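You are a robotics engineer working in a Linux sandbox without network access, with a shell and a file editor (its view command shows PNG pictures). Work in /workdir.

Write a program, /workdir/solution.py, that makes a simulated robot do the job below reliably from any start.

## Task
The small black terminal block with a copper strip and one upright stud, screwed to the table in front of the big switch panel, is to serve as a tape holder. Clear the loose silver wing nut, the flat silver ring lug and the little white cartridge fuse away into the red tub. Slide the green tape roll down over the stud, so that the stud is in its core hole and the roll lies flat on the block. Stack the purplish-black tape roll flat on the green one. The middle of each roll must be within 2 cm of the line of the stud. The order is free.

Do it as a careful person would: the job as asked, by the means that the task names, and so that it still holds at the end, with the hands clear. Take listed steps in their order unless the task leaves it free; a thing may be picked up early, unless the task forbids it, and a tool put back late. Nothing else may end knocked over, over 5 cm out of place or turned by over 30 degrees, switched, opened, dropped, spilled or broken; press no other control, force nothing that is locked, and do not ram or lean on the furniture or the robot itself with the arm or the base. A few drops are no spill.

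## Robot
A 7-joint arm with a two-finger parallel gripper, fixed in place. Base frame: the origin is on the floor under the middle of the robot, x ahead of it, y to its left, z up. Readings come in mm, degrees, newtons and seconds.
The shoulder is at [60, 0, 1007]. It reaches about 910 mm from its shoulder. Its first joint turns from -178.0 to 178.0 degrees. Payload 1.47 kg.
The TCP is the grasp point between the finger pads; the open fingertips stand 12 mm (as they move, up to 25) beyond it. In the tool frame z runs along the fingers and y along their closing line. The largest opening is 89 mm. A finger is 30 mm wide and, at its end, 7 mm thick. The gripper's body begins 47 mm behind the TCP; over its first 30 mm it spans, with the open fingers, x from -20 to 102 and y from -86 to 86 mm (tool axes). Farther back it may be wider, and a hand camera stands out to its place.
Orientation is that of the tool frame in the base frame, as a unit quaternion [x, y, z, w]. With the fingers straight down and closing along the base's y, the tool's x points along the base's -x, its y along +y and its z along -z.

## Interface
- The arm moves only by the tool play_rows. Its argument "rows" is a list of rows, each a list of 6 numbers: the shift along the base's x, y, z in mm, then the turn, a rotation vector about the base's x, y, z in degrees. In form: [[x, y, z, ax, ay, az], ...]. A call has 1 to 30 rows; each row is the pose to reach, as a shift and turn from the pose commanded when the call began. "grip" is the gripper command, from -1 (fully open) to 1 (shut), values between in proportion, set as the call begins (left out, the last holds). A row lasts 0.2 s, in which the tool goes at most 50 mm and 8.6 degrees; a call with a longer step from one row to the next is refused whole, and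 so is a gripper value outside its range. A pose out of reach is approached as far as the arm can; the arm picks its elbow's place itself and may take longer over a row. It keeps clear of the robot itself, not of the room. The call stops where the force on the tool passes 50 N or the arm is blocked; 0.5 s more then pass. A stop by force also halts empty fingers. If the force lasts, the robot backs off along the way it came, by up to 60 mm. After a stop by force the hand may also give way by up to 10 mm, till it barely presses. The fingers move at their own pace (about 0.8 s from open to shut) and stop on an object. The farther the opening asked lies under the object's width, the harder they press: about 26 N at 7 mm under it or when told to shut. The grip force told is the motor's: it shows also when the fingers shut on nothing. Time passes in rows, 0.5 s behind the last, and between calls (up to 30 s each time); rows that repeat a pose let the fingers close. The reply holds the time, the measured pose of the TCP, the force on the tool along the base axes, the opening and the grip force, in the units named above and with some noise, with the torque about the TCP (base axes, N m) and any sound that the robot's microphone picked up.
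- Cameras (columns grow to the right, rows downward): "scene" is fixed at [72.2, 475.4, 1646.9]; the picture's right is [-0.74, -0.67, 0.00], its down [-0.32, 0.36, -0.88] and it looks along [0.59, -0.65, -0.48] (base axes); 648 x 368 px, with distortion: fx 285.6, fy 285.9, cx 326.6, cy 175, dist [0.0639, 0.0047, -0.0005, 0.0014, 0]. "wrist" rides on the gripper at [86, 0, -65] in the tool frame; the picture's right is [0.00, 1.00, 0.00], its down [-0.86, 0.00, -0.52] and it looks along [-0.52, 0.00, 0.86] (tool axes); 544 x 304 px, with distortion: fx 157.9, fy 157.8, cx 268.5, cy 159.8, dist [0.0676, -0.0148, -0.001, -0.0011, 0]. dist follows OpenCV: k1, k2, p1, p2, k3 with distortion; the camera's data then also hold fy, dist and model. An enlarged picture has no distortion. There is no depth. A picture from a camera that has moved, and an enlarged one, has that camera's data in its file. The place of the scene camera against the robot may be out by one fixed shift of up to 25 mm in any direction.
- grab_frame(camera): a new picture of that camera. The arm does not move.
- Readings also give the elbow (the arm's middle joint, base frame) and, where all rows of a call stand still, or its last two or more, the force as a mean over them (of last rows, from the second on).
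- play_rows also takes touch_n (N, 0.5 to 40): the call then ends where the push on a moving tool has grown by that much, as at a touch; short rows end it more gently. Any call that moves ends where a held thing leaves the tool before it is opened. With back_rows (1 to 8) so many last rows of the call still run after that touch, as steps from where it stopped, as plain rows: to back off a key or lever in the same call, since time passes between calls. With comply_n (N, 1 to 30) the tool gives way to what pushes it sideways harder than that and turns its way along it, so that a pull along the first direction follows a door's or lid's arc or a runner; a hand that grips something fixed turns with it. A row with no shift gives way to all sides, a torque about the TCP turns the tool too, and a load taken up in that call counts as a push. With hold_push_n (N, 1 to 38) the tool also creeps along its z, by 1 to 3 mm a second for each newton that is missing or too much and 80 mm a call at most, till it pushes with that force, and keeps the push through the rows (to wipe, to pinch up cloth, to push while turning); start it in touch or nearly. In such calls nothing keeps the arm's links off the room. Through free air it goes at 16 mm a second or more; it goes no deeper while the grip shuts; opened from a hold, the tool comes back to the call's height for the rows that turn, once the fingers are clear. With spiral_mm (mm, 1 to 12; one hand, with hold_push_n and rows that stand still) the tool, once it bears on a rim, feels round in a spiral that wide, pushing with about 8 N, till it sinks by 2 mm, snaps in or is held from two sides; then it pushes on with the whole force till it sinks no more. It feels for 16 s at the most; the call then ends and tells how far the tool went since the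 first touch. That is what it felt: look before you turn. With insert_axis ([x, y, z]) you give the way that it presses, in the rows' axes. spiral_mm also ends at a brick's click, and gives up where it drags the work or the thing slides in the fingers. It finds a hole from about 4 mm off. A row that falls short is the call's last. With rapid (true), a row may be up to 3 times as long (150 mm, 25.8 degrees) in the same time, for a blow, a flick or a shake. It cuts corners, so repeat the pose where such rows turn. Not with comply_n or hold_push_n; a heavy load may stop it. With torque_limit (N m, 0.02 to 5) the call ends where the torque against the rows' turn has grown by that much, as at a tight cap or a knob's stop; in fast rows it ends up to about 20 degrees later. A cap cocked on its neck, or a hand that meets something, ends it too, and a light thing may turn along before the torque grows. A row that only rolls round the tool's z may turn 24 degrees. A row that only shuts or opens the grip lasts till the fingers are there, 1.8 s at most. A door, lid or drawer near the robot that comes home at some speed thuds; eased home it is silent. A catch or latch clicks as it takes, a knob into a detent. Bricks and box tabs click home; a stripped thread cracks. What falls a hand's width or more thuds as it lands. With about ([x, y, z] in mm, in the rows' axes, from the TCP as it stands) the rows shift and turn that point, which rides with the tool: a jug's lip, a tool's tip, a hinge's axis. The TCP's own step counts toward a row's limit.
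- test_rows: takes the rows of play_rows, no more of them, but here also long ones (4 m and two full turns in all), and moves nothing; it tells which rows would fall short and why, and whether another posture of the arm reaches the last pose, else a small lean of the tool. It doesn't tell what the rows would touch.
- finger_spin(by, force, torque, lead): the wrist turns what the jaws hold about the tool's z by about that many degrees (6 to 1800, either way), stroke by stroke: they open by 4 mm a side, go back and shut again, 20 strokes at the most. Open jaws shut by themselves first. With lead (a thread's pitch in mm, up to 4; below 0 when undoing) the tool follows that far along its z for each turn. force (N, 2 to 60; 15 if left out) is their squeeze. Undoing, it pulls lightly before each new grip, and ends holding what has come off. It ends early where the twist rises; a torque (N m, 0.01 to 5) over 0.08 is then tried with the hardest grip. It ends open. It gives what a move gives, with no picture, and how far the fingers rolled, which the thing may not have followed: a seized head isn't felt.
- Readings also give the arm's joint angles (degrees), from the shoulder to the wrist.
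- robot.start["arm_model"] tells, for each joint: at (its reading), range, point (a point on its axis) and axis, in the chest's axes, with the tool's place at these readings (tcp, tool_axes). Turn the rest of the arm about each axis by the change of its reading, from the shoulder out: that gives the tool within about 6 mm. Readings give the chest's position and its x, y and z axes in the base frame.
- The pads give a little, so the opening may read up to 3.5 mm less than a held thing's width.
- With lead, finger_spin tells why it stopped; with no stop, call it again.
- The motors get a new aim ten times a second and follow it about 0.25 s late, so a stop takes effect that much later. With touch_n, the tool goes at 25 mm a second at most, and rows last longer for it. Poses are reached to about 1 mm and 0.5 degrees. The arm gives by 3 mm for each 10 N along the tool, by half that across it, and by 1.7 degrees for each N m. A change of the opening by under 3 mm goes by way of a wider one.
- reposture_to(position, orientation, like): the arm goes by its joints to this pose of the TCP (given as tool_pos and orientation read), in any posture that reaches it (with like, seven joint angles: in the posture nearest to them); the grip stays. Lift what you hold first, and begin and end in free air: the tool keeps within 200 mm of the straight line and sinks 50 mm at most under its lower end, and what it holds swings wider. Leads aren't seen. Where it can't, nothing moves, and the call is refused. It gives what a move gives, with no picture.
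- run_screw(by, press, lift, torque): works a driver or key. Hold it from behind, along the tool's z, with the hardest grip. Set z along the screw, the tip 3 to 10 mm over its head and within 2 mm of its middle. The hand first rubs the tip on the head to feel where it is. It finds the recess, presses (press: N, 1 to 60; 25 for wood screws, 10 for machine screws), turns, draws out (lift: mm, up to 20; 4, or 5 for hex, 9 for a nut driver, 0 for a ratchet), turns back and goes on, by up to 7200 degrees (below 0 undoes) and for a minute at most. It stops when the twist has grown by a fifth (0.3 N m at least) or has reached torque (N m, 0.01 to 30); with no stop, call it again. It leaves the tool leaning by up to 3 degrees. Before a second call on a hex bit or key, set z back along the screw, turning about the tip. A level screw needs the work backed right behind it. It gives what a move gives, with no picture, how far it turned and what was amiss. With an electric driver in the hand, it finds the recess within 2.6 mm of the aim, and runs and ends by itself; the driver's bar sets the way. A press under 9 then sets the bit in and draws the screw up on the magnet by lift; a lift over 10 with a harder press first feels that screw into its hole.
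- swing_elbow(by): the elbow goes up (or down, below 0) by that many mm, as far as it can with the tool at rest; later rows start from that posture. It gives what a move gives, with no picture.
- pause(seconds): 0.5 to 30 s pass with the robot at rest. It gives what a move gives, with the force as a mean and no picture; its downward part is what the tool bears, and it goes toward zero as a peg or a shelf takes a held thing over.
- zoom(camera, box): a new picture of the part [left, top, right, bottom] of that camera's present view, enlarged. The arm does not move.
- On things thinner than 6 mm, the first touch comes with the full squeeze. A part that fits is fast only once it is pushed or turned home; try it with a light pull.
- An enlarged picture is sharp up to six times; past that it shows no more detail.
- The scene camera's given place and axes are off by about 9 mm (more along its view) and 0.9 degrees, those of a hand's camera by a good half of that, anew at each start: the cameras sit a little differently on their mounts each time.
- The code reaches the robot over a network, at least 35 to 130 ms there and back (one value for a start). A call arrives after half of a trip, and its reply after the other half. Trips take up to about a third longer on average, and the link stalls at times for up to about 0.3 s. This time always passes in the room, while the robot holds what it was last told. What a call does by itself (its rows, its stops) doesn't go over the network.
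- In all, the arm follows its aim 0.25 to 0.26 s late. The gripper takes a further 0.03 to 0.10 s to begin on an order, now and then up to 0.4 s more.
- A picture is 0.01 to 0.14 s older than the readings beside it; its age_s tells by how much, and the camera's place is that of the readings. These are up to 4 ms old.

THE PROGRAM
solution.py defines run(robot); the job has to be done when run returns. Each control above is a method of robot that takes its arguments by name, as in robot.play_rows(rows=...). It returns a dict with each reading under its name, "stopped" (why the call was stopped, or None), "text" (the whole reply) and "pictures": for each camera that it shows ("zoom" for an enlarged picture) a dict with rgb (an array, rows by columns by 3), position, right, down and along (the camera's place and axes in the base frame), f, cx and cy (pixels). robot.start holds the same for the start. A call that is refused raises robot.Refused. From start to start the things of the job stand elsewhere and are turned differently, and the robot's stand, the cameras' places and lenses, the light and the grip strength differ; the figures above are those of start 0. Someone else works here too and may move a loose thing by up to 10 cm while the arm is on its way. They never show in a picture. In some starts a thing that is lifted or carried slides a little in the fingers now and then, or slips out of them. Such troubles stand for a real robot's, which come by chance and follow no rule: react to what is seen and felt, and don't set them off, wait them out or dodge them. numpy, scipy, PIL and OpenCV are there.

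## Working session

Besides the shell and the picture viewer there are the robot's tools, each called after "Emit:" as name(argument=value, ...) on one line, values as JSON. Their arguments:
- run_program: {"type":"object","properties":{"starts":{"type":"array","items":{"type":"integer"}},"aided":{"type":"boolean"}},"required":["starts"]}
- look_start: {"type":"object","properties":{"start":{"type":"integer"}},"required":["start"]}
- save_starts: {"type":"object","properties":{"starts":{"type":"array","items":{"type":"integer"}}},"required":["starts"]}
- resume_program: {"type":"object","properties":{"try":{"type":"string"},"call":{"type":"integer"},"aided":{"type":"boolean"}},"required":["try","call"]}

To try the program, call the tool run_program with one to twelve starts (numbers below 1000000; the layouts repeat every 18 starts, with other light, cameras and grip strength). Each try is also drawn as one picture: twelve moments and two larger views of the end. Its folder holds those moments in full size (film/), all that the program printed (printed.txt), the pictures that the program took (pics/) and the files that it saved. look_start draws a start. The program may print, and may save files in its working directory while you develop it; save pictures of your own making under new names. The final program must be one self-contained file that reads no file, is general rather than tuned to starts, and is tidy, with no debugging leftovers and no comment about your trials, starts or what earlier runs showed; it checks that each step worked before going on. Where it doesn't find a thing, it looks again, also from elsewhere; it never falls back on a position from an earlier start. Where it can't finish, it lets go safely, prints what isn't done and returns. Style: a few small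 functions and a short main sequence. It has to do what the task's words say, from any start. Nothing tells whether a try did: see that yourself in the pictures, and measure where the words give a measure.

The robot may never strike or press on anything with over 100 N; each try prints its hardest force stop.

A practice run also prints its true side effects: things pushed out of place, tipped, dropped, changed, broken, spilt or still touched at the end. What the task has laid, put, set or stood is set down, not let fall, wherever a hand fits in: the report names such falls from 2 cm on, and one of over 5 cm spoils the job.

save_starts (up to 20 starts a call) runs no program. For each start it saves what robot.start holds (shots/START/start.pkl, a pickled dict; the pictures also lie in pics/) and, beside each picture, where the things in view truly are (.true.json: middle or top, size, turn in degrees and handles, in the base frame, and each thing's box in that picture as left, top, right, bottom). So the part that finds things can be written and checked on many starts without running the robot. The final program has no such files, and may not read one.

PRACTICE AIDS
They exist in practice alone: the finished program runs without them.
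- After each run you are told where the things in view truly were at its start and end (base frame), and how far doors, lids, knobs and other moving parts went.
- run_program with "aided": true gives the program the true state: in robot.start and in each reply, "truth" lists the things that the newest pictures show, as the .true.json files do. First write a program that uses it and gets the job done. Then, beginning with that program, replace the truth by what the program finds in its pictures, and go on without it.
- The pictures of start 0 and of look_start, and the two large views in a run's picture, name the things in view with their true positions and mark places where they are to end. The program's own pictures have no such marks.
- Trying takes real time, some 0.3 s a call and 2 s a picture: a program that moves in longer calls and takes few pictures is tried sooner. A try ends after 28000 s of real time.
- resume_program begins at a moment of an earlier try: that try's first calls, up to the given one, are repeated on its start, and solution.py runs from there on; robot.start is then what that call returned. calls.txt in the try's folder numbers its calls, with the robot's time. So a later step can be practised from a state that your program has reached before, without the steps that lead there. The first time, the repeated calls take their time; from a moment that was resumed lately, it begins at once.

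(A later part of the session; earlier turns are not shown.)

View /tmp/sc0.png

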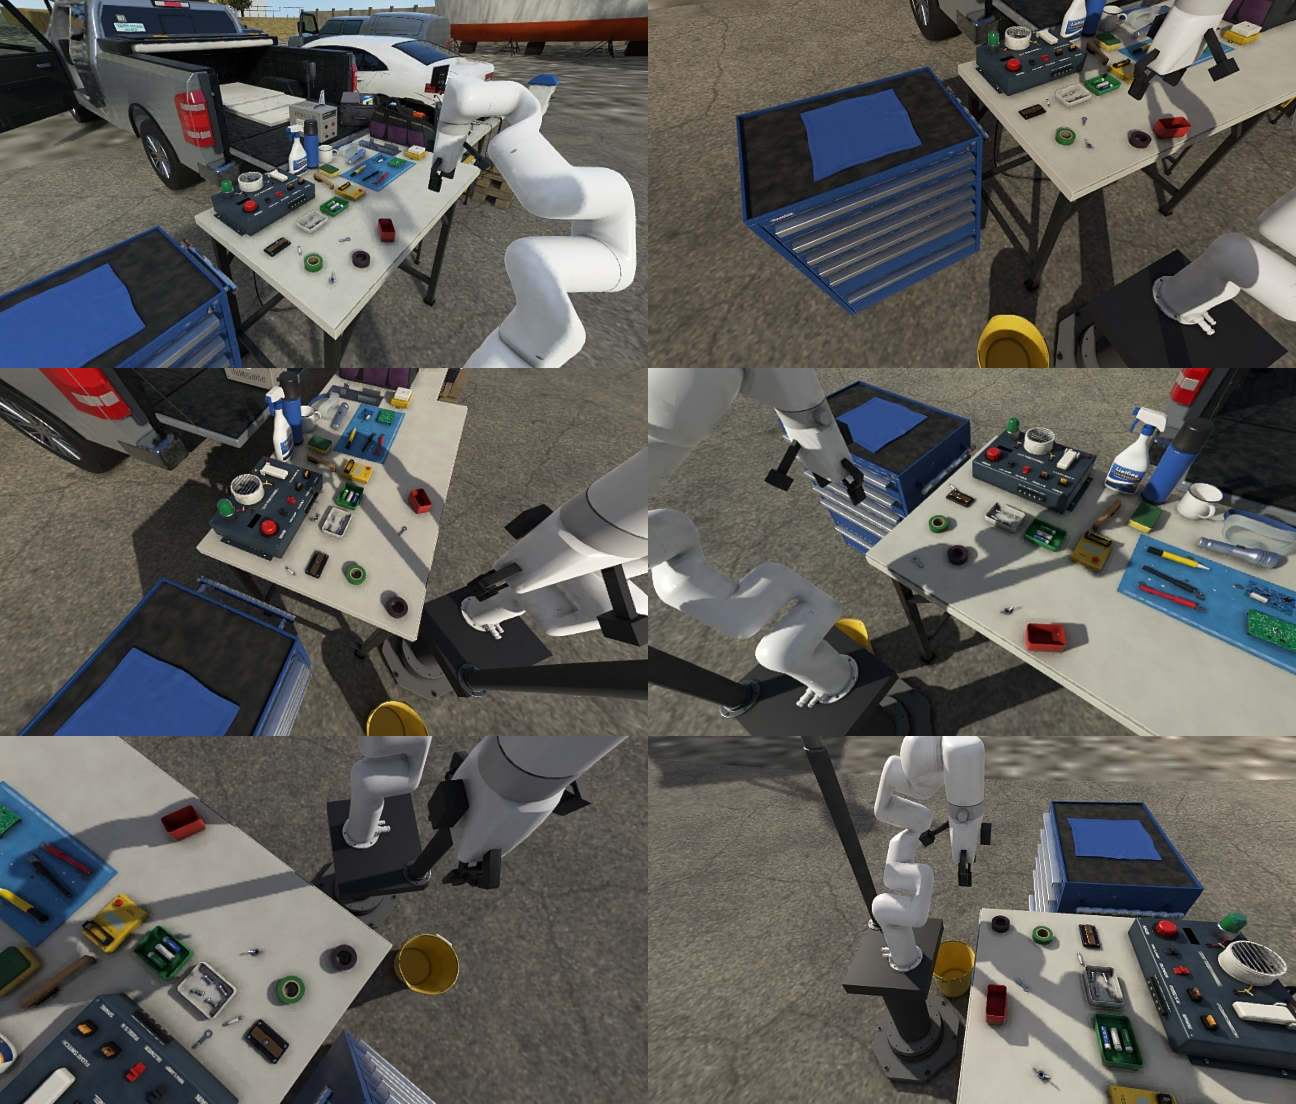

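View /tmp/wr.png

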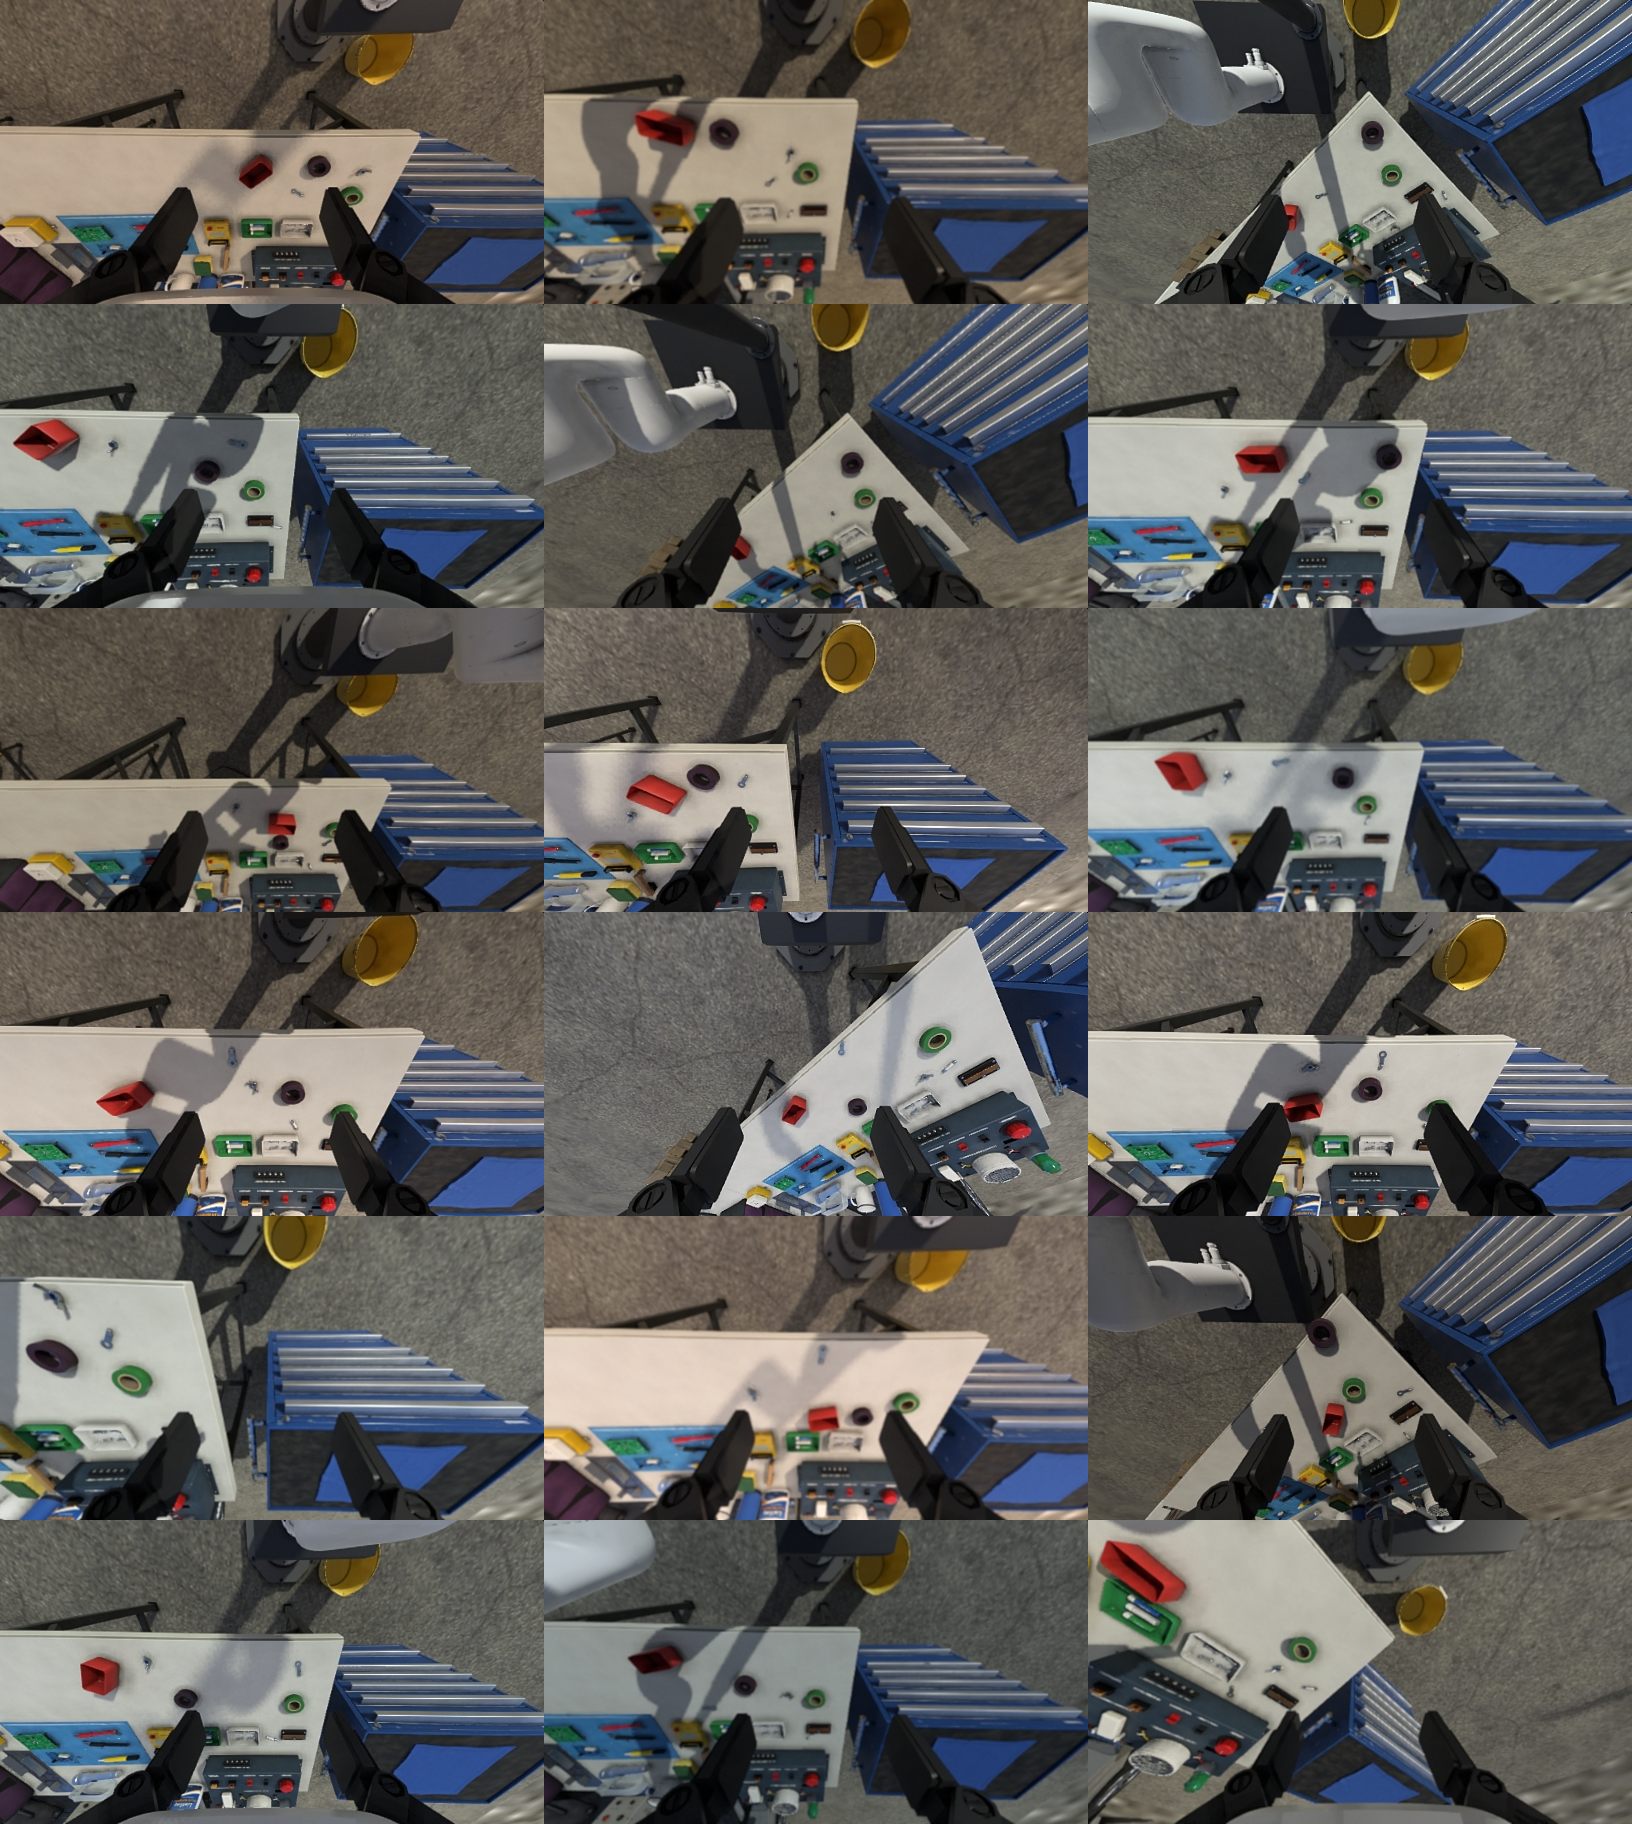

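```bash
cd /workdir; cat > tab2.py <<'E'
import pickle,json,sys,numpy as np
from scipy.spatial.transform import Rotation as R
np.set_printoptions(precision=3,suppress=True,linewidth=200)
for i in range(18):
    s=pickle.load(open(f'shots/{i}/start.pkl','rb'))
    w=s['pictures']['wrist']; Rt=R.from_quat(s['orientation']).as_matrix()
    print(i,Rt.T@(w['position']-np.array(s['tool_pos'])),Rt.T@w['right'],Rt.T@w['along'],w['f'],w['fy'],w['cx'],w['cy'],w['dist'],w['model'])
    w=s['pictures']['scene']
    print('      ',w['f'],w['fy'],w['cx'],w['cy'],w['dist'],w['model'], s['arm_model']['point'][0], s['arm_model']['range'])
E
python3 tab2.py
```

```text
0 [ 84.7   0.2 -65. ] [-0.     1.    -0.002] [-0.518  0.001  0.856] 157.9 157.8 268.5 159.8 [ 0.068 -0.015 -0.001 -0.001  0.   ] radial
       285.6 285.9 326.6 175.0 [ 0.064  0.005 -0.001  0.001  0.   ] radial [60.0, 0.0, 0.0] [[-175.0, 175.0], [-116.0, 118.0], [-175.0, 175.0], [-3.0, 181.0], [-175.0, 175.0], [-95.0, 178.0], [-175.0, 175.0]]
1 [ 87.472   0.525 -64.775] [-0.     1.    -0.001] [-0.519  0.001  0.855] 157.9 157.8 268.5 159.8 [ 0.068 -0.015 -0.001 -0.001  0.   ] radial
       300.0 300.4 326.6 175.0 [ 0.064  0.005 -0.001  0.001  0.   ] radial [60.0, 0.0, 0.0] [[-175.0, 175.0], [-116.0, 118.0], [-175.0, 175.0], [-3.0, 181.0], [-175.0, 175.0], [-95.0, 178.0], [-175.0, 175.0]]
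2 [ 88.2  -0.3 -65.1] [ 0.001  1.    -0.001] [-0.517  0.001  0.856] 157.9 157.8 268.5 159.8 [ 0.068 -0.015 -0.001 -0.001  0.   ] radial
       234.1 234.4 326.6 175.0 [ 0.064  0.005 -0.001  0.001  0.   ] radial [60.0, 0.0, 0.0] [[-175.0, 175.0], [-116.0, 118.0], [-175.0, 175.0], [-3.0, 181.0], [-175.0, 175.0], [-95.0, 178.0], [-175.0, 175.0]]
3 [ 86.47    1.7   -65.273] [-0.  1.  0.] [-0.516 -0.     0.857] 157.9 157.8 268.5 159.8 [ 0.068 -0.015 -0.001 -0.001  0.   ] radial
       299.8 300.2 326.6 175.0 [ 0.064  0.005 -0.001  0.001  0.   ] radial [60.0, 0.0, 0.0] [[-175.0, 175.0], [-116.0, 118.0], [-175.0, 175.0], [-3.0, 181.0], [-175.0, 175.0], [-95.0, 178.0], [-175.0, 175.0]]
4 [ 84.2  -0.3 -65.1] [-0.     1.    -0.001] [-0.517  0.     0.856] 157.9 157.8 268.5 159.8 [ 0.068 -0.015 -0.001 -0.001  0.   ] radial
       283.4 283.8 326.6 175.0 [ 0.064  0.005 -0.001  0.001  0.   ] radial [60.0, 0.0, 0.0] [[-175.0, 175.0], [-116.0, 118.0], [-175.0, 175.0], [-3.0, 181.0], [-175.0, 175.0], [-95.0, 178.0], [-175.0, 175.0]]
5 [ 87.8  -1.  -64.9] [-0.     1.    -0.001] [-0.516  0.001  0.857] 157.9 157.8 268.5 159.8 [ 0.068 -0.015 -0.001 -0.001  0.   ] radial
       287.1 287.5 326.6 175.0 [ 0.064  0.005 -0.001  0.001  0.   ] radial [60.0, 0.0, 0.0] [[-175.0, 175.0], [-116.0, 118.0], [-175.0, 175.0], [-3.0, 181.0], [-175.0, 175.0], [-95.0, 178.0], [-175.0, 175.0]]
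6 [ 86.7   1.7 -64.8] [-0.     1.    -0.001] [-0.517  0.     0.856] 157.9 157.8 268.5 159.8 [ 0.068 -0.015 -0.001 -0.001  0.   ] radial
       252.6 252.9 326.6 175.0 [ 0.064  0.005 -0.001  0.001  0.   ] radial [60.0, 0.0, 0.0] [[-175.0, 175.0], [-116.0, 118.0], [-175.0, 175.0], [-3.0, 181.0], [-175.0, 175.0], [-95.0, 178.0], [-175.0, 175.0]]
7 [ 85.  -1. -65.] [ 0.001  1.    -0.001] [-0.517  0.001  0.856] 157.9 157.8 268.5 159.8 [ 0.068 -0.015 -0.001 -0.001  0.   ] radial
       288.9 289.2 326.6 175.0 [ 0.064  0.005 -0.001  0.001  0.   ] radial [60.0, 0.0, 0.0] [[-175.0, 175.0], [-116.0, 118.0], [-175.0, 175.0], [-3.0, 181.0], [-175.0, 175.0], [-95.0, 178.0], [-175.0, 175.0]]
8 [ 85.2  -1.  -65. ] [0.    1.    0.001] [-0.517 -0.001  0.856] 157.9 157.8 268.5 159.8 [ 0.068 -0.015 -0.001 -0.001  0.   ] radial
       271.8 272.1 326.6 175.0 [ 0.064  0.005 -0.001  0.001  0.   ] radial [60.0, 0.0, 0.0] [[-175.0, 175.0], [-116.0, 118.0], [-175.0, 175.0], [-3.0, 181.0], [-175.0, 175.0], [-95.0, 178.0], [-175.0, 175.0]]
9 [ 87.9  -0.6 -64.9] [0. 1. 0.] [-0.517  0.     0.856] 157.9 157.8 268.5 159.8 [ 0.068 -0.015 -0.001 -0.001  0.   ] radial
       245.2 245.5 326.6 175.0 [ 0.064  0.005 -0.001  0.001  0.   ] radial [60.0, 0.0, 0.0] [[-175.0, 175.0], [-116.0, 118.0], [-175.0, 175.0], [-3.0, 181.0], [-175.0, 175.0], [-95.0, 178.0], [-175.0, 175.0]]
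10 [ 86.2  -1.9 -64.8] [ 0.     1.    -0.001] [-0.518  0.001  0.856] 157.9 157.8 268.5 159.8 [ 0.068 -0.015 -0.001 -0.001  0.   ] radial
       242.1 242.4 326.6 175.0 [ 0.064  0.005 -0.001  0.001  0.   ] radial [60.0, 0.0, 0.0] [[-175.0, 175.0], [-116.0, 118.0], [-175.0, 175.0], [-3.0, 181.0], [-175.0, 175.0], [-95.0, 178.0], [-175.0, 175.0]]
11 [ 87.2   1.3 -64.9] [-0.001  1.     0.001] [-0.515 -0.002  0.857] 157.9 157.8 268.5 159.8 [ 0.068 -0.015 -0.001 -0.001  0.   ] radial
       238.5 238.8 326.6 175.0 [ 0.064  0.005 -0.001  0.001  0.   ] radial [60.0, 0.0, 0.0] [[-175.0, 175.0], [-116.0, 118.0], [-175.0, 175.0], [-3.0, 181.0], [-175.0, 175.0], [-95.0, 178.0], [-175.0, 175.0]]
12 [ 87.6  -1.2 -65.1] [-0.002  1.     0.   ] [-0.517 -0.001  0.856] 157.9 157.8 268.5 159.8 [ 0.068 -0.015 -0.001 -0.001  0.   ] radial
       242.7 243.0 326.6 175.0 [ 0.064  0.005 -0.001  0.001  0.   ] radial [60.0, 0.0, 0.0] [[-175.0, 175.0], [-116.0, 118.0], [-175.0, 175.0], [-3.0, 181.0], [-175.0, 175.0], [-95.0, 178.0], [-175.0, 175.0]]
13 [ 84.5   0.4 -65. ] [0.    1.    0.001] [-0.517 -0.001  0.856] 157.9 157.8 268.5 159.8 [ 0.068 -0.015 -0.001 -0.001  0.   ] radial
       211.1 211.3 326.6 175.0 [ 0.064  0.005 -0.001  0.001  0.   ] radial [60.0, 0.0, 0.0] [[-175.0, 175.0], [-116.0, 118.0], [-175.0, 175.0], [-3.0, 181.0], [-175.0, 175.0], [-95.0, 178.0], [-175.0, 175.0]]
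14 [ 87.9   0.  -64.7] [ 0.002  1.    -0.001] [-0.517  0.002  0.856] 157.9 157.8 268.5 159.8 [ 0.068 -0.015 -0.001 -0.001  0.   ] radial
       277.9 278.2 326.6 175.0 [ 0.064  0.005 -0.001  0.001  0.   ] radial [60.0, 0.0, 0.0] [[-175.0, 175.0], [-116.0, 118.0], [-175.0, 175.0], [-3.0, 181.0], [-175.0, 175.0], [-95.0, 178.0], [-175.0, 175.0]]
15 [ 85.3   1.5 -64.6] [0.001 1.    0.   ] [-0.516  0.001  0.856] 157.9 157.8 268.5 159.8 [ 0.068 -0.015 -0.001 -0.001  0.   ] radial
       198.7 198.9 326.6 175.0 [ 0.064  0.005 -0.001  0.001  0.   ] radial [60.0, 0.0, 0.0] [[-175.0, 175.0], [-116.0, 118.0], [-175.0, 175.0], [-3.0, 181.0], [-175.0, 175.0], [-95.0, 178.0], [-175.0, 175.0]]
16 [ 87.07    1.4   -64.874] [-0.001  1.    -0.   ] [-0.517 -0.     0.856] 157.9 157.8 268.5 159.8 [ 0.068 -0.015 -0.001 -0.001  0.   ] radial
       236.6 236.9 326.6 175.0 [ 0.064  0.005 -0.001  0.001  0.   ] radial [60.0, 0.0, 0.0] [[-175.0, 175.0], [-116.0, 118.0], [-175.0, 175.0], [-3.0, 181.0], [-175.0, 175.0], [-95.0, 178.0], [-175.0, 175.0]]
17 [ 87.7   0.1 -64.9] [-0.001  1.     0.001] [-0.516 -0.001  0.856] 157.9 157.8 268.5 159.8 [ 0.068 -0.015 -0.001 -0.001  0.   ] radial
       281.2 281.5 326.6 175.0 [ 0.064  0.005 -0.001  0.001  0.   ] radial [60.0, 0.0, 0.0] [[-175.0, 175.0], [-116.0, 118.0], [-175.0, 175.0], [-3.0, 181.0], [-175.0, 175.0], [-95.0, 178.0], [-175.0, 175.0]]
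```

View /tmp/sc1.png

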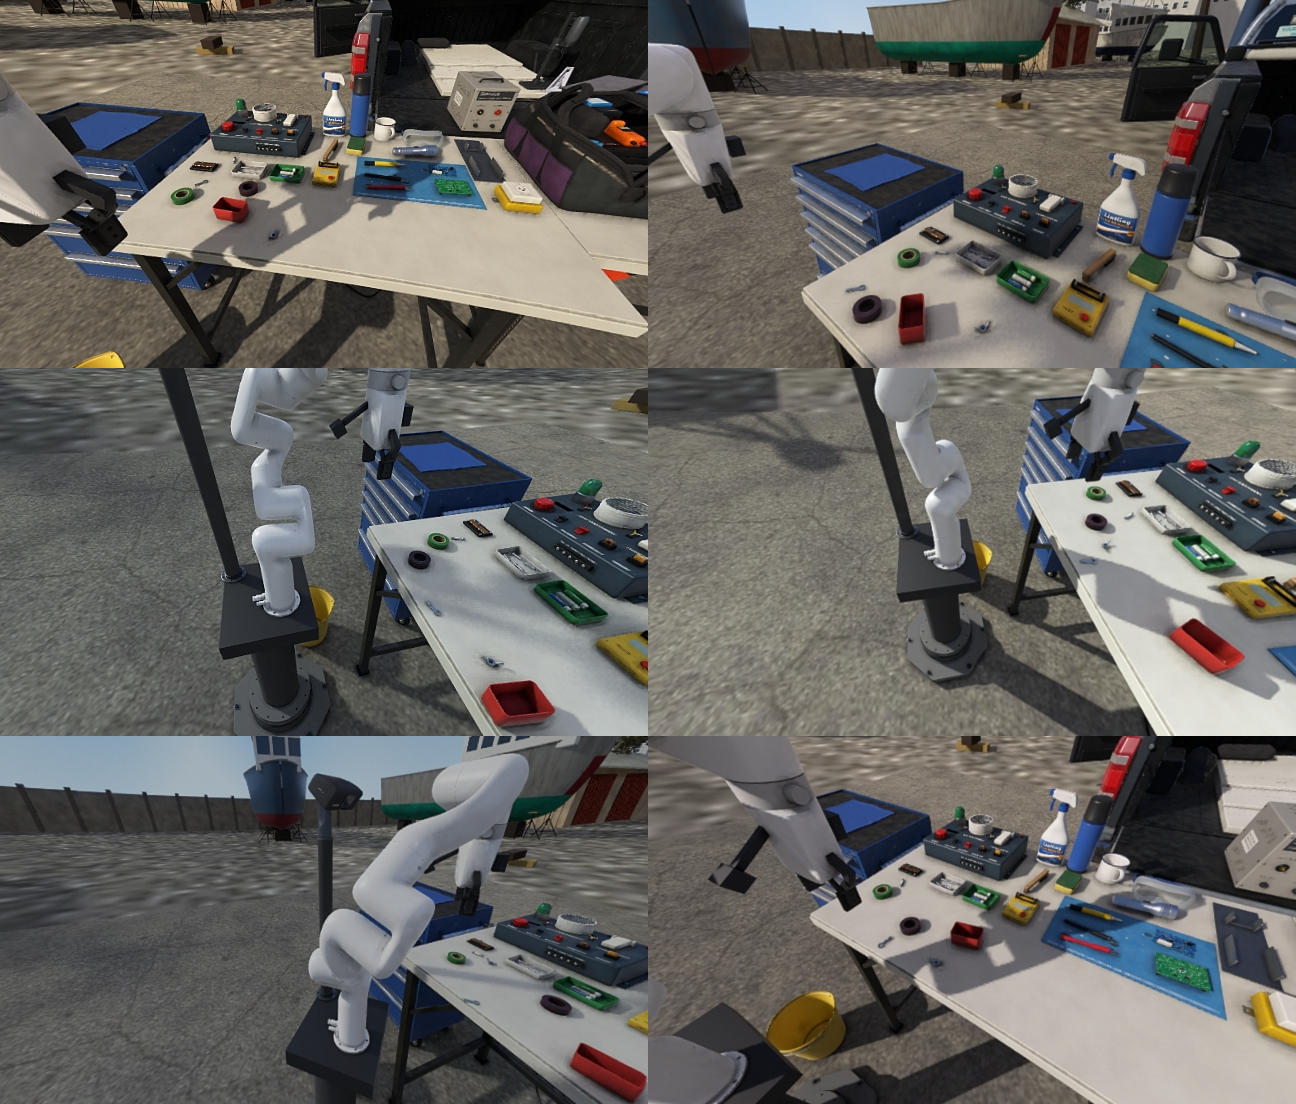

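View /tmp/sc2.png

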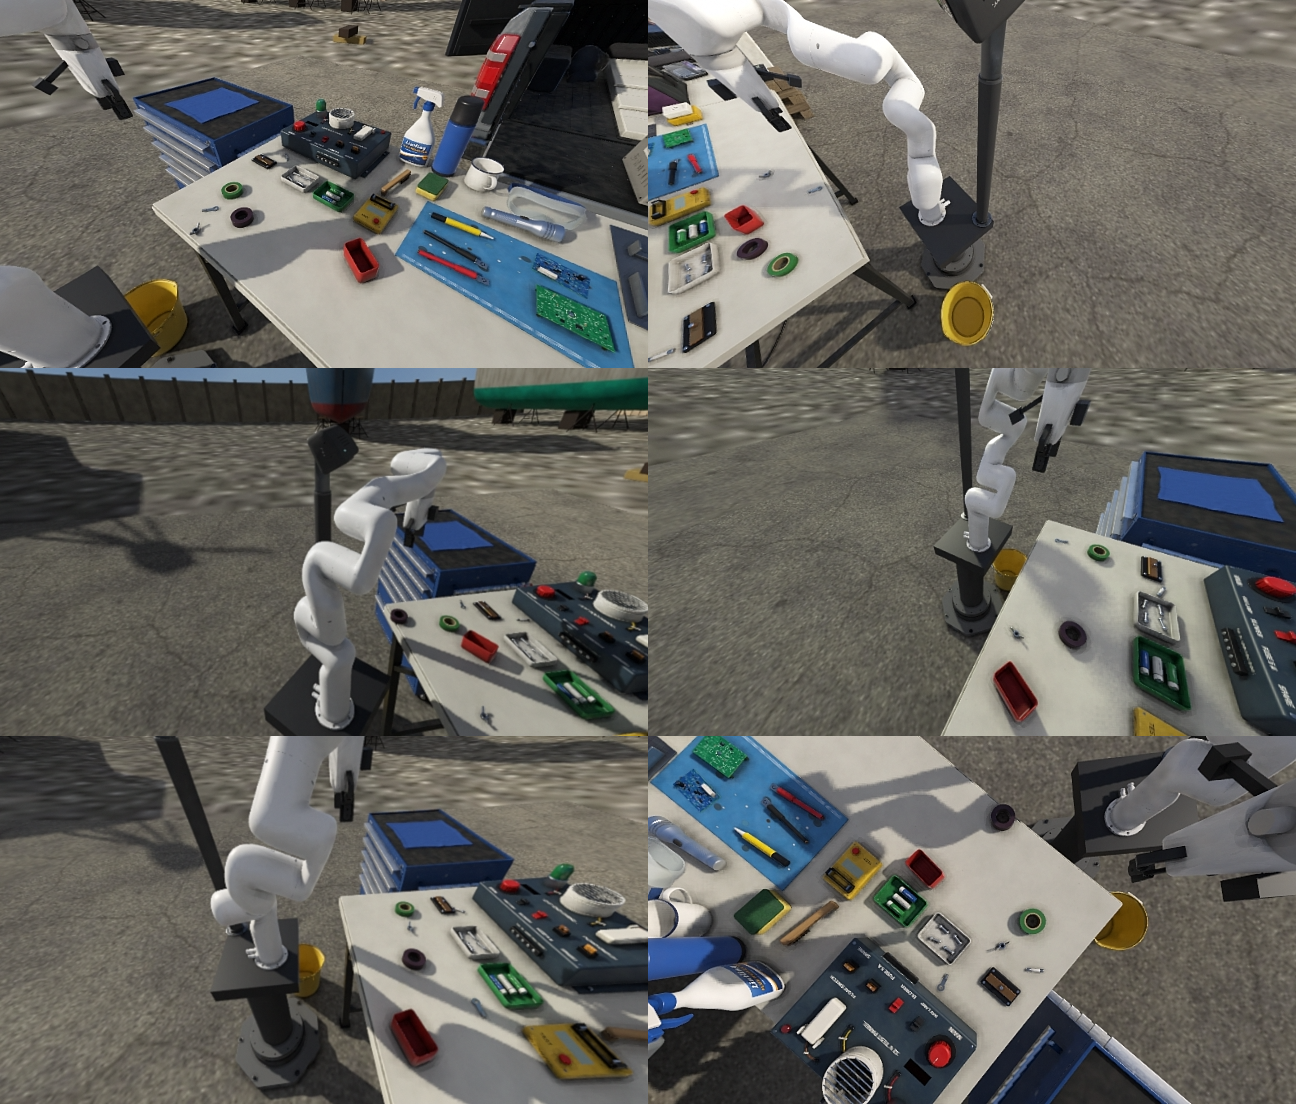

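```bash
cd /workdir; cat > tab3.py <<'E'
import pickle,json,sys,numpy as np
names=set()
for i in range(18):
    T={}
    for c in('scene','wrist'):
        for t in json.load(open(f'shots/{i}/pics/000_{c}.true.json'))['things']: T[t['name']]=t
    names|=set(T)
    p=T['terminal post']; a=np.radians(p['yaw']+90); c,s=np.cos(a),np.sin(a)
    Rm=np.array([[c,s],[-s,c]])
    out=f'{i:2d} post r={np.hypot(p["centre"][0]-60,p["centre"][1]):.0f} a={p["yaw"]+90:4.0f} |'
    for n in ['cartridge fuse','ring lug','wing nut','insulating tape','tape roll','dead cell tub']:
        if n not in T: out+=' '*30+'|'; continue
        t=T[n]; d=Rm@(np.array(t['centre'][:2])-p['centre'][:2])
        out+=f' {n[:4]} {d[0]:4.0f},{d[1]:4.0f} y{(t["yaw"]-p["yaw"]-90+90)%180-90:4.0f} r{np.hypot(t["centre"][0]-60,t["centre"][1]):4.0f} |'
    print(out)
    for n in T:
        if n not in ['cartridge fuse','ring lug','wing nut','insulating tape','tape roll','dead cell tub','terminal post']: print('     ',T[n])
print(names)
E
python3 tab3.py
```

```text
 0 post r=680 a=   0 | cart  -73, -39 y -35 r 608 | ring -159,-188 y  60 r 554 | wing -245, -14 y -66 r 435 | insu -155, -24 y -33 r 526 | tape -265,-141 y -77 r 438 | dead -257,-314 y  42 r 527 |
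 1 post r=682 a=   0 | cart   16, -82 y -27 r 697 | ring -124,-130 y -46 r 562 | wing -227, -62 y  -8 r 453 | insu -162, -18 y -90 r 519 | tape -285,-215 y -14 r 428 | dead -299,-325 y -20 r 470 |
 2 post r=614 a=  45 | cart   71,  57 y -15 r 697 | ring -231,-247 y  74 r 382 | wing   82,-170 y  66 r 680 | insu -131, -12 y -88 r 484 | tape -277,  38 y  39 r 368 | dead -254,-390 y  35 r 423 |
 3 post r=630 a=   0 | cart   35,  55 y  73 r 667 | ring -288, -52 y  75 r 346 | wing -284,-347 y -33 r 490 | insu -141, -16 y  89 r 489 | tape -208,-139 y  15 r 444 | dead -303,-457 y  31 r 562 |
 4 post r=676 a=  45 | cart   16, -88 y -29 r 672 | ring   84,-117 y  -7 r 736 | wing -132,-151 y -53 r 517 | insu -118, -28 y  50 r 555 | tape -252,  24 y -54 r 451 | dead -268,-513 y  67 r 497 |
 5 post r=630 a=   0 | cart  -40, -91 y -84 r 597 | ring -210,-197 y -42 r 464 | wing -176,-412 y -23 r 613 | insu -146, -16 y  23 r 484 | tape -279,  19 y -53 r 352 | dead -281,-270 y   1 r 441 |
 6 post r=732 a=   0 |                              | ring  -91, -42 y -37 r 646 | wing -277,-363 y -27 r 613 | insu -170, -30 y -90 r 566 | tape -103,-217 y  81 r 681 | dead -218,-218 y  -4 r 578 |
 7 post r=732 a=   0 | cart  -44, -79 y -54 r 698 | ring -271,  -9 y -34 r 463 | wing -165,-321 y -24 r 676 | insu -123, -28 y -21 r 612 | tape -290, -91 y -85 r 462 | dead -250,-198 y -41 r 540 |
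 8 post r=680 a=   0 | cart  -94, -36 y -18 r 587 | ring -317,-270 y -72 r 452 | wing -278,-415 y -34 r 578 | insu -169, -41 y -66 r 513 | tape -270,-108 y -61 r 424 | dead -302,-493 y  85 r 621 |
 9 post r=682 a=   0 | cart  -85,-139 y  26 r 602 | ring -303,-295 y  -5 r 450 | wing -229,-250 y  31 r 493 | insu -133, -12 y -23 r 548 | tape -209,-155 y  88 r 483 | dead -205,-545 y  20 r 686 |
      {'name': 'machine screw', 'centre': [724.0, -146.0, 948.0], 'size': [28.0, 9.0, 9.0], 'yaw': -92.0, 'tilt': 2, 'foot_top_z': [943.0, 953.0]}
      {'name': 'AA cell', 'centre': [717.0, -270.0, 951.0], 'size': [50.0, 14.0, 14.0], 'yaw': -90.0, 'tilt': 0, 'foot_top_z': [944.0, 958.0], 'box': [226, 229, 243, 232]}
      {'name': 'screw tray', 'centre': [740.0, -130.0, 951.0], 'size': [110.0, 80.0, 22.0], 'yaw': -90.0, 'tilt': 0, 'foot_top_z': [940.0, 962.0], 'box': [262, 222, 299, 245]}
10 post r=649 a=  45 | cart  -75, -45 y -72 r 573 | ring -334,-220 y -42 r 360 | wing  -90,-110 y  83 r 562 | insu -186, -40 y -57 r 462 | tape -136,-321 y   0 r 583 | dead -286,-470 y  13 r 560 |
11 post r=730 a=   0 |                              | ring -309,-184 y  -3 r 459 | wing -290,-352 y -78 r 563 | insu -157, -16 y -31 r 573 | tape -229,-208 y  -9 r 542 | dead -181,-379 y  13 r 667 |
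12 post r=630 a=   0 |                              | ring -260, -58 y -37 r 375 | wing -328, -99 y  26 r 318 | insu -174, -47 y -12 r 458 | tape -227,-164 y  80 r 435 | dead -148,-504 y -30 r 697 |
13 post r=630 a=   0 | cart   59,  13 y -21 r 689 | ring -312,-267 y  -7 r 415 | wing -198,-454 y  16 r 627 | insu -170, -30 y -90 r 461 | tape -116,-141 y  -7 r 533 | dead -120,-257 y  11 r 571 |
14 post r=614 a=  45 | cart   90, -62 y  -9 r 692 | ring  -64,  46 y  75 r 565 | wing -265,-339 y  65 r 386 | insu -175, -45 y   4 r 434 | tape -331,  17 y -89 r 310 | dead -150,-158 y  30 r 448 |
15 post r=630 a=   0 | cart   22, -81 y  69 r 657 | ring -269,  -6 y  14 r 361 | wing -290,-408 y  -9 r 531 | insu -148, -11 y -35 r 482 | tape -169,-340 y  41 r 573 | dead -255,-523 y  63 r 644 |
16 post r=630 a=   0 | cart   42, -31 y -43 r 673 | ring  -94,-366 y  85 r 649 | wing -154,-101 y  76 r 487 | insu -141, -13 y  -4 r 489 | tape -192,-225 y  52 r 492 | dead -278,-423 y  13 r 550 |
17 post r=647 a= -45 | cart  -84,  39 y -54 r 565 | ring   84,-112 y  13 r 739 | wing  -77, -60 y -18 r 572 | insu -170, -43 y  45 r 478 | tape -322,-265 y  88 r 415 | dead  -97,-323 y  -5 r 634 |
{'ring lug', 'AA cell', 'screw tray', 'dead cell tub', 'terminal post', 'machine screw', 'wing nut', 'tape roll', 'insulating tape', 'cartridge fuse'}
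```

Emit:
look_start(start=6)

```text
t: 0.0
tool_pos: [238.5, -310.5, 1253.2]
orientation: [0.0, 1.0, 0.0, 0.0]
force: [-0.3, -0.4, -0.3]
torque: [0.0, -0.01, 0.01]
gripper_width: 88.5
grip_force: 0.1
joint angles: [-59.0, -12.0, -0.8, 80.9, -0.2, 111.1, 120.1]
elbow: [52.1, 9.8, 1306.3]
chest position: [-0.1, 0.1, 1007.0]
chest axes: [[1.0, -0.0002, 0.0], [0.0002, 1.0, 0.0], [0.0, 0.0, 1.0]]
pictures: runs/002_start6/pics/000_scene.png, runs/002_start6/pics/000_wrist.png
```

```bash
cd /workdir; python3 -c "
import cv2
im=cv2.imread('runs/002_start6/pics/000_scene.png');cv2.imwrite('/tmp/a.png',cv2.resize(im,None,fx=2.5,fy=2.5,interpolation=cv2.INTER_CUBIC))"
cat > solution.py <<'E'
import numpy as np, pickle, time
from scipy.spatial.transform import Rotation as Rot

def down(yaw, lean=0, az=0):
    # tool x along heading yaw
    R = Rot.from_euler('z', yaw, degrees=True) * Rot.from_euler('x', 180, degrees=True)
    a = np.radians(az)
    return Rot.from_rotvec(np.radians(lean) * np.array([np.sin(a), -np.cos(a), 0])) * R

class Arm:
    def __init__(s, robot):
        s.r = robot; s.last = robot.start
    @property
    def p(s): return np.array(s.last['tool_pos'])
    @property
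    def R(s): return Rot.from_quat(s.last['orientation'])
    def rows(s, p, R, step=45):
        d = np.array(p) - s.p; w = (R * s.R.inv()).as_rotvec(degrees=True)
        n = int(max(1, np.ceil(np.linalg.norm(d) / step), np.ceil(np.linalg.norm(w) / 8)))
        return [list(map(float, np.r_[d, w] * (k + 1) / n)) for k in range(n)]
    def go(s, p, R, step=45, **k):
        s.last = s.r.play_rows(rows=s.rows(p, R, step), **k)
        print('go', np.round(p, 1), s.last['tool_pos'], s.last['joint angles'], s.last['stopped'], s.last['gripper_width'], list(s.last.get('pictures', {})))
        return s.last

def run(robot):
    a = Arm(robot)
    print(robot.start['truth'])
    r = robot.reposture_to(position=[500, -100, 1200], orientation=list(down(0).as_quat()), like=[-12, 0, 0, 90, 0, 90, -12])
    print(r['text']); print(r.keys()); a.last = r
    r = robot.grab_frame(camera='wrist'); print(r['text']); print(r.keys())
    r = robot.zoom(camera='wrist', box=[136, 0, 408, 152]); print(r['text']); print({k: (v if k != 'rgb' else v.shape) for k, v in r['pictures']['zoom'].items()})
    r = robot.zoom(camera='wrist', box=[0, 0, 544, 304]); print(r['text']); print({k: (v if k != 'rgb' else v.shape) for k, v in r['pictures']['zoom'].items()})
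    r = robot.zoom(camera='wrist', box=[200, 50, 300, 150]); print(r['text']); print({k: (v if k != 'rgb' else v.shape) for k, v in r['pictures']['zoom'].items()})
    r = robot.zoom(camera='scene', box=[240, 190, 420, 300]); print(r['text']); print({k: (v if k != 'rgb' else v.shape) for k, v in r['pictures']['zoom'].items()})
    r = a.go([560, -80, 1200], down(0, 25, 0)); print(r['text'])
    r = robot.zoom(camera='wrist', box=[136, 30, 408, 220])
    r = robot.zoom(camera='wrist', box=[0, 0, 544, 304])
    a.go([670, -20, 1100], down(0, 20, 0))
    r = robot.zoom(camera='wrist', box=[136, 30, 408, 220])
    print(r['truth'])
    for x in (700, 740, 760, 780, 800, 820):
        for lean in (0, 10, 20, 30):
            rows = a.rows([x, 0, 965], down(0, lean, 0), 200)
            t = robot.test_rows(rows=rows[-1:])
            print(x, lean, t['text'])
    print(t.keys())
    # finger tips against the table
    a.go([450, -450, 1100], down(-45))
    a.go([560, -430, 1000], down(-45))
    for g in (-1, -0.5, 0, 0.3, 0.6, 0.8, 0.95):
        a.go([560, -430, 975], down(-45), grip=g)
        a.last = robot.pause(seconds=1)
        r = a.go([560, -430, 940], down(-45), step=5, touch_n=3)
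        print(g, r['text'])
        a.last = robot.pause(seconds=0.5); print(a.last['tool_pos'], a.last['force'])
        a.go([560, -430, 975], down(-45))
E
```

```text
(no output)
```

View /tmp/a.png

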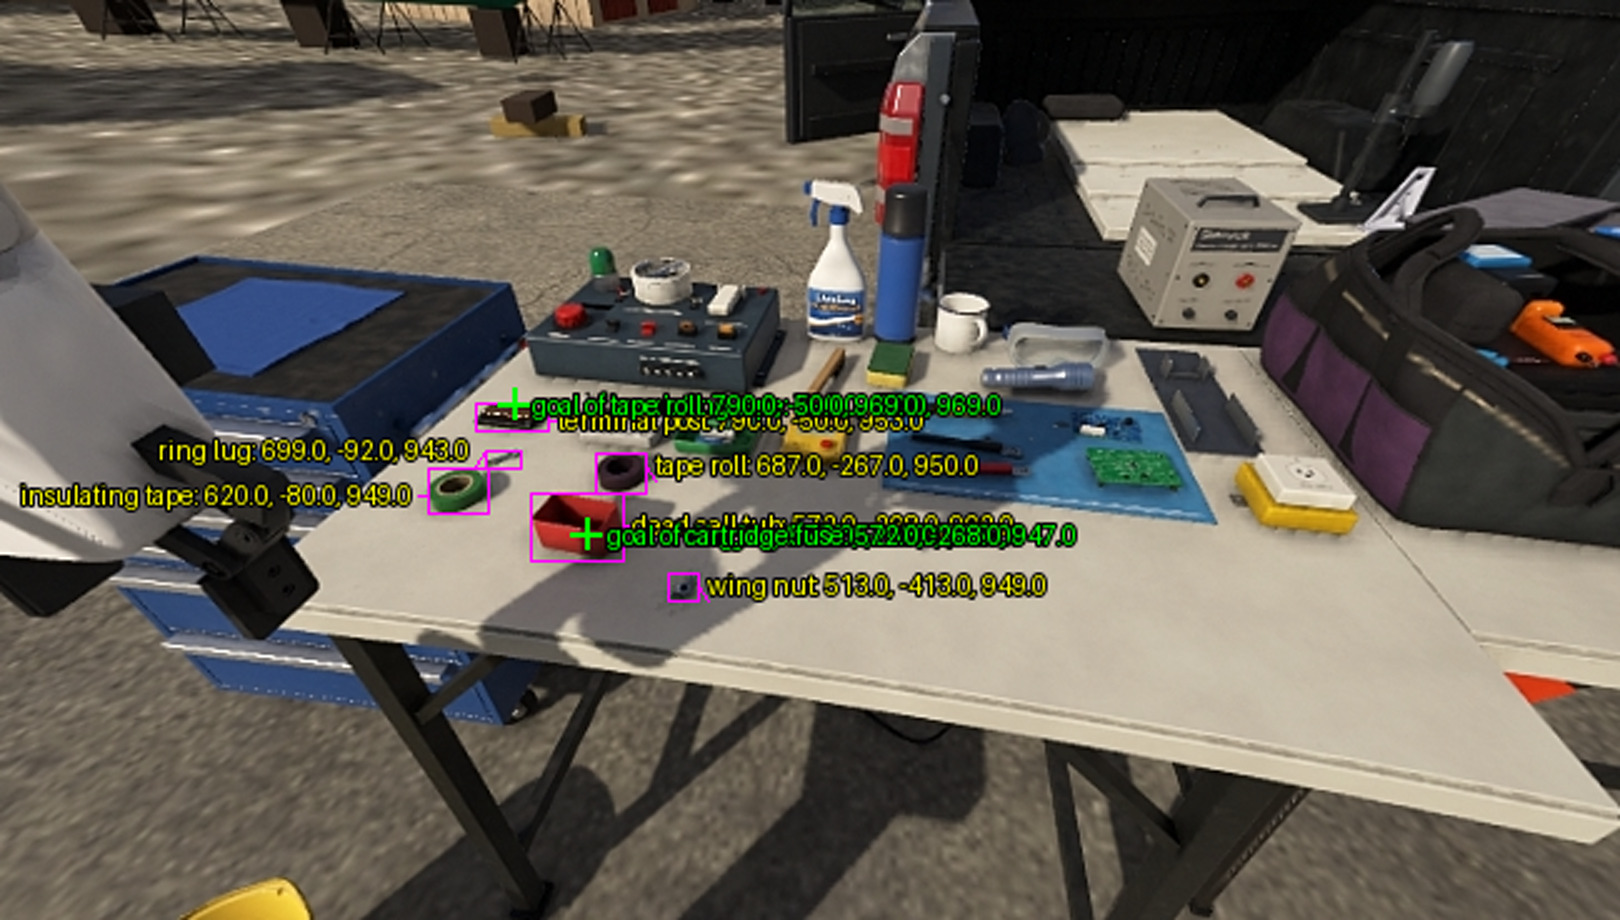

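Emit:
run_program(starts=[0], aided=true)

```text
start 0: the program ran to its end; ended at 60 s after 72 calls; force stops 0; side effects: none; picture: runs/003_start0/film.png
truly, at the start (base frame, mm): wing nut middle [495.0, -14.0, 949.0], turned 114.0 degrees; dead cell tub middle [483.0, -314.0, 962.0], turned 42.0 degrees; ring lug middle [581.0, -188.0, 943.0], turned 60.0 degrees; cartridge fuse middle [667.0, -39.0, 943.0], turned -35.0 degrees; insulating tape middle [585.0, -24.0, 949.0], turned -33.0 degrees; terminal post middle [740.0, 0.0, 953.0], turned -90.0 degrees; tape roll middle [475.0, -141.0, 950.0], turned -77.0 degrees
truly, at the end (base frame, mm): wing nut middle [495.0, -14.0, 949.0], turned 114.0 degrees; dead cell tub middle [483.0, -314.0, 962.0], turned 42.0 degrees; ring lug middle [581.0, -188.0, 943.0], turned 60.0 degrees; cartridge fuse middle [667.0, -39.0, 943.0], turned -35.0 degrees; insulating tape middle [585.0, -24.0, 949.0], turned -33.0 degrees; terminal post middle [740.0, 0.0, 953.0], turned -90.0 degrees; tape roll middle [475.0, -141.0, 950.0], turned -77.0 degrees; AA cell middle [717.0, -320.0, 951.0], turned -90.0 degrees; cell tester middle [760.0, -460.0, 958.0], turned -90.0 degrees; cell tray middle [740.0, -320.0, 951.0], turned -90.0 degrees; AA cell middle [740.0, -320.0, 951.0], turned -90.0 degrees; AA cell middle [763.0, -320.0, 951.0], turned -90.0 degrees; machine screw middle [724.0, -196.0, 948.0], turned -92.0 degrees; machine screw middle [757.0, -196.0, 948.0], turned -72.0 degrees; screw tray middle [740.0, -180.0, 951.0], turned -90.0 degrees; machine screw middle [722.0, -154.0, 948.0], turned -102.0 degrees
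truly, parts that move: nav lamp switch turns from -15 (shut) to 15 (open) degrees: -15 at the start, -15 to -15 on the way, -15 at the end; main switch turns from 0 (shut) to 90 (open) degrees: 0 at the start, 0 to 0 on the way, 0 at the end; blower switch turns from -15 (shut) to 15 (open) degrees: -15 at the start, -15 to -15 on the way, -15 at the end
hest position: [0.2, 0.1, 1007.1]
chest axes: [[1.0, 0.0, 0.0], [0.0, 1.0, 0.0], [0.0, 0.0, 1.0]]
stopped in row 4: the force on the tool changed by as much as was asked; the commanded pose now lies on the row's line, as far along as the tool got
[560.2, -430.3, 965.2] [-0.6, 0.6, 0.5]
go [ 560 -430  975] [560.2, -429.4, 974.4] [-28.2, 43.4, -23.3, 55.8, 15.4, 83.5, -2.4] None 17.8 []
go [ 560 -430  975] [559.5, -430.0, 976.5] [-28.5, 43.4, -23.1, 55.6, 15.8, 83.7, -2.6] None 10.2 []
go [ 560 -430  940] [560.2, -430.4, 965.0] [-28.3, 43.5, -23.0, 57.3, 15.8, 82.0, -2.8] stopped in row 5: the force on the tool changed by as much as was asked; the commanded pose now lies on the row's line, as far along as the tool got 9.9 []
0.8 t: 51.8
tool_pos: [560.2, -430.4, 965.0]
orientation: [0.924, -0.382, -0.001, 0.0]
force: [-0.5, 1.0, 0.3]
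torque: [0.0, -0.01, 0.03]
gripper_width: 9.9
grip_force: 0.0
joint angles: [-28.3, 43.5, -23.0, 57.3, 15.8, 82.0, -2.8]
elbow: [259.4, -131.3, 1184.2]
joints allow a turn about the tool's z of: [190.0, -180.0]
chest position: [0.2, 0.1, 1007.1]
chest axes: [[1.0, 0.0, 0.0], [0.0, 1.0, 0.0], [0.0, 0.0, 1.0]]
stopped in row 5: the force on the tool changed by as much as was asked; the commanded pose now lies on the row's line, as far along as the tool got
[559.6, -431.0, 965.5] [-0.2, -0.8, 0.4]
go [ 560 -430  975] [560.4, -430.1, 973.8] [-28.6, 43.5, -22.9, 55.7, 15.7, 83.5, -2.6] None 10.0 []
go [ 560 -430  975] [560.2, -429.5, 975.2] [-28.3, 42.9, -23.1, 56.6, 15.7, 82.9, -2.3] None 1.7 []
go [ 560 -430  940] [560.3, -429.0, 964.7] [-28.0, 42.8, -23.0, 58.5, 15.6, 81.2, -2.4] stopped in row 5: the force on the tool changed by as much as was asked; the commanded pose now lies on the row's line, as far along as the tool got 1.7 []
0.95 t: 58.2
tool_pos: [560.3, -429.0, 964.7]
orientation: [0.923, -0.385, 0.001, 0.0]
force: [0.6, 0.0, 1.2]
torque: [0.02, -0.05, -0.03]
gripper_width: 1.7
grip_force: 0.0
joint angles: [-28.0, 42.8, -23.0, 58.5, 15.6, 81.2, -2.4]
elbow: [258.5, -128.6, 1190.6]
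joints allow a turn about the tool's z of: [190.0, -180.0]
chest position: [0.2, 0.1, 1007.1]
chest axes: [[1.0, 0.0, 0.0], [0.0, 1.0, 0.0], [0.0, 0.0, 1.0]]
stopped in row 5: the force on the tool changed by as much as was asked; the commanded pose now lies on the row's line, as far along as the tool got
[560.4, -429.1, 964.7] [1.0, 0.2, -0.2]
go [ 560 -430  975] [559.6, -429.6, 973.8] [-28.4, 42.8, -22.9, 57.1, 15.5, 82.6, -2.8] None 1.7 []
```

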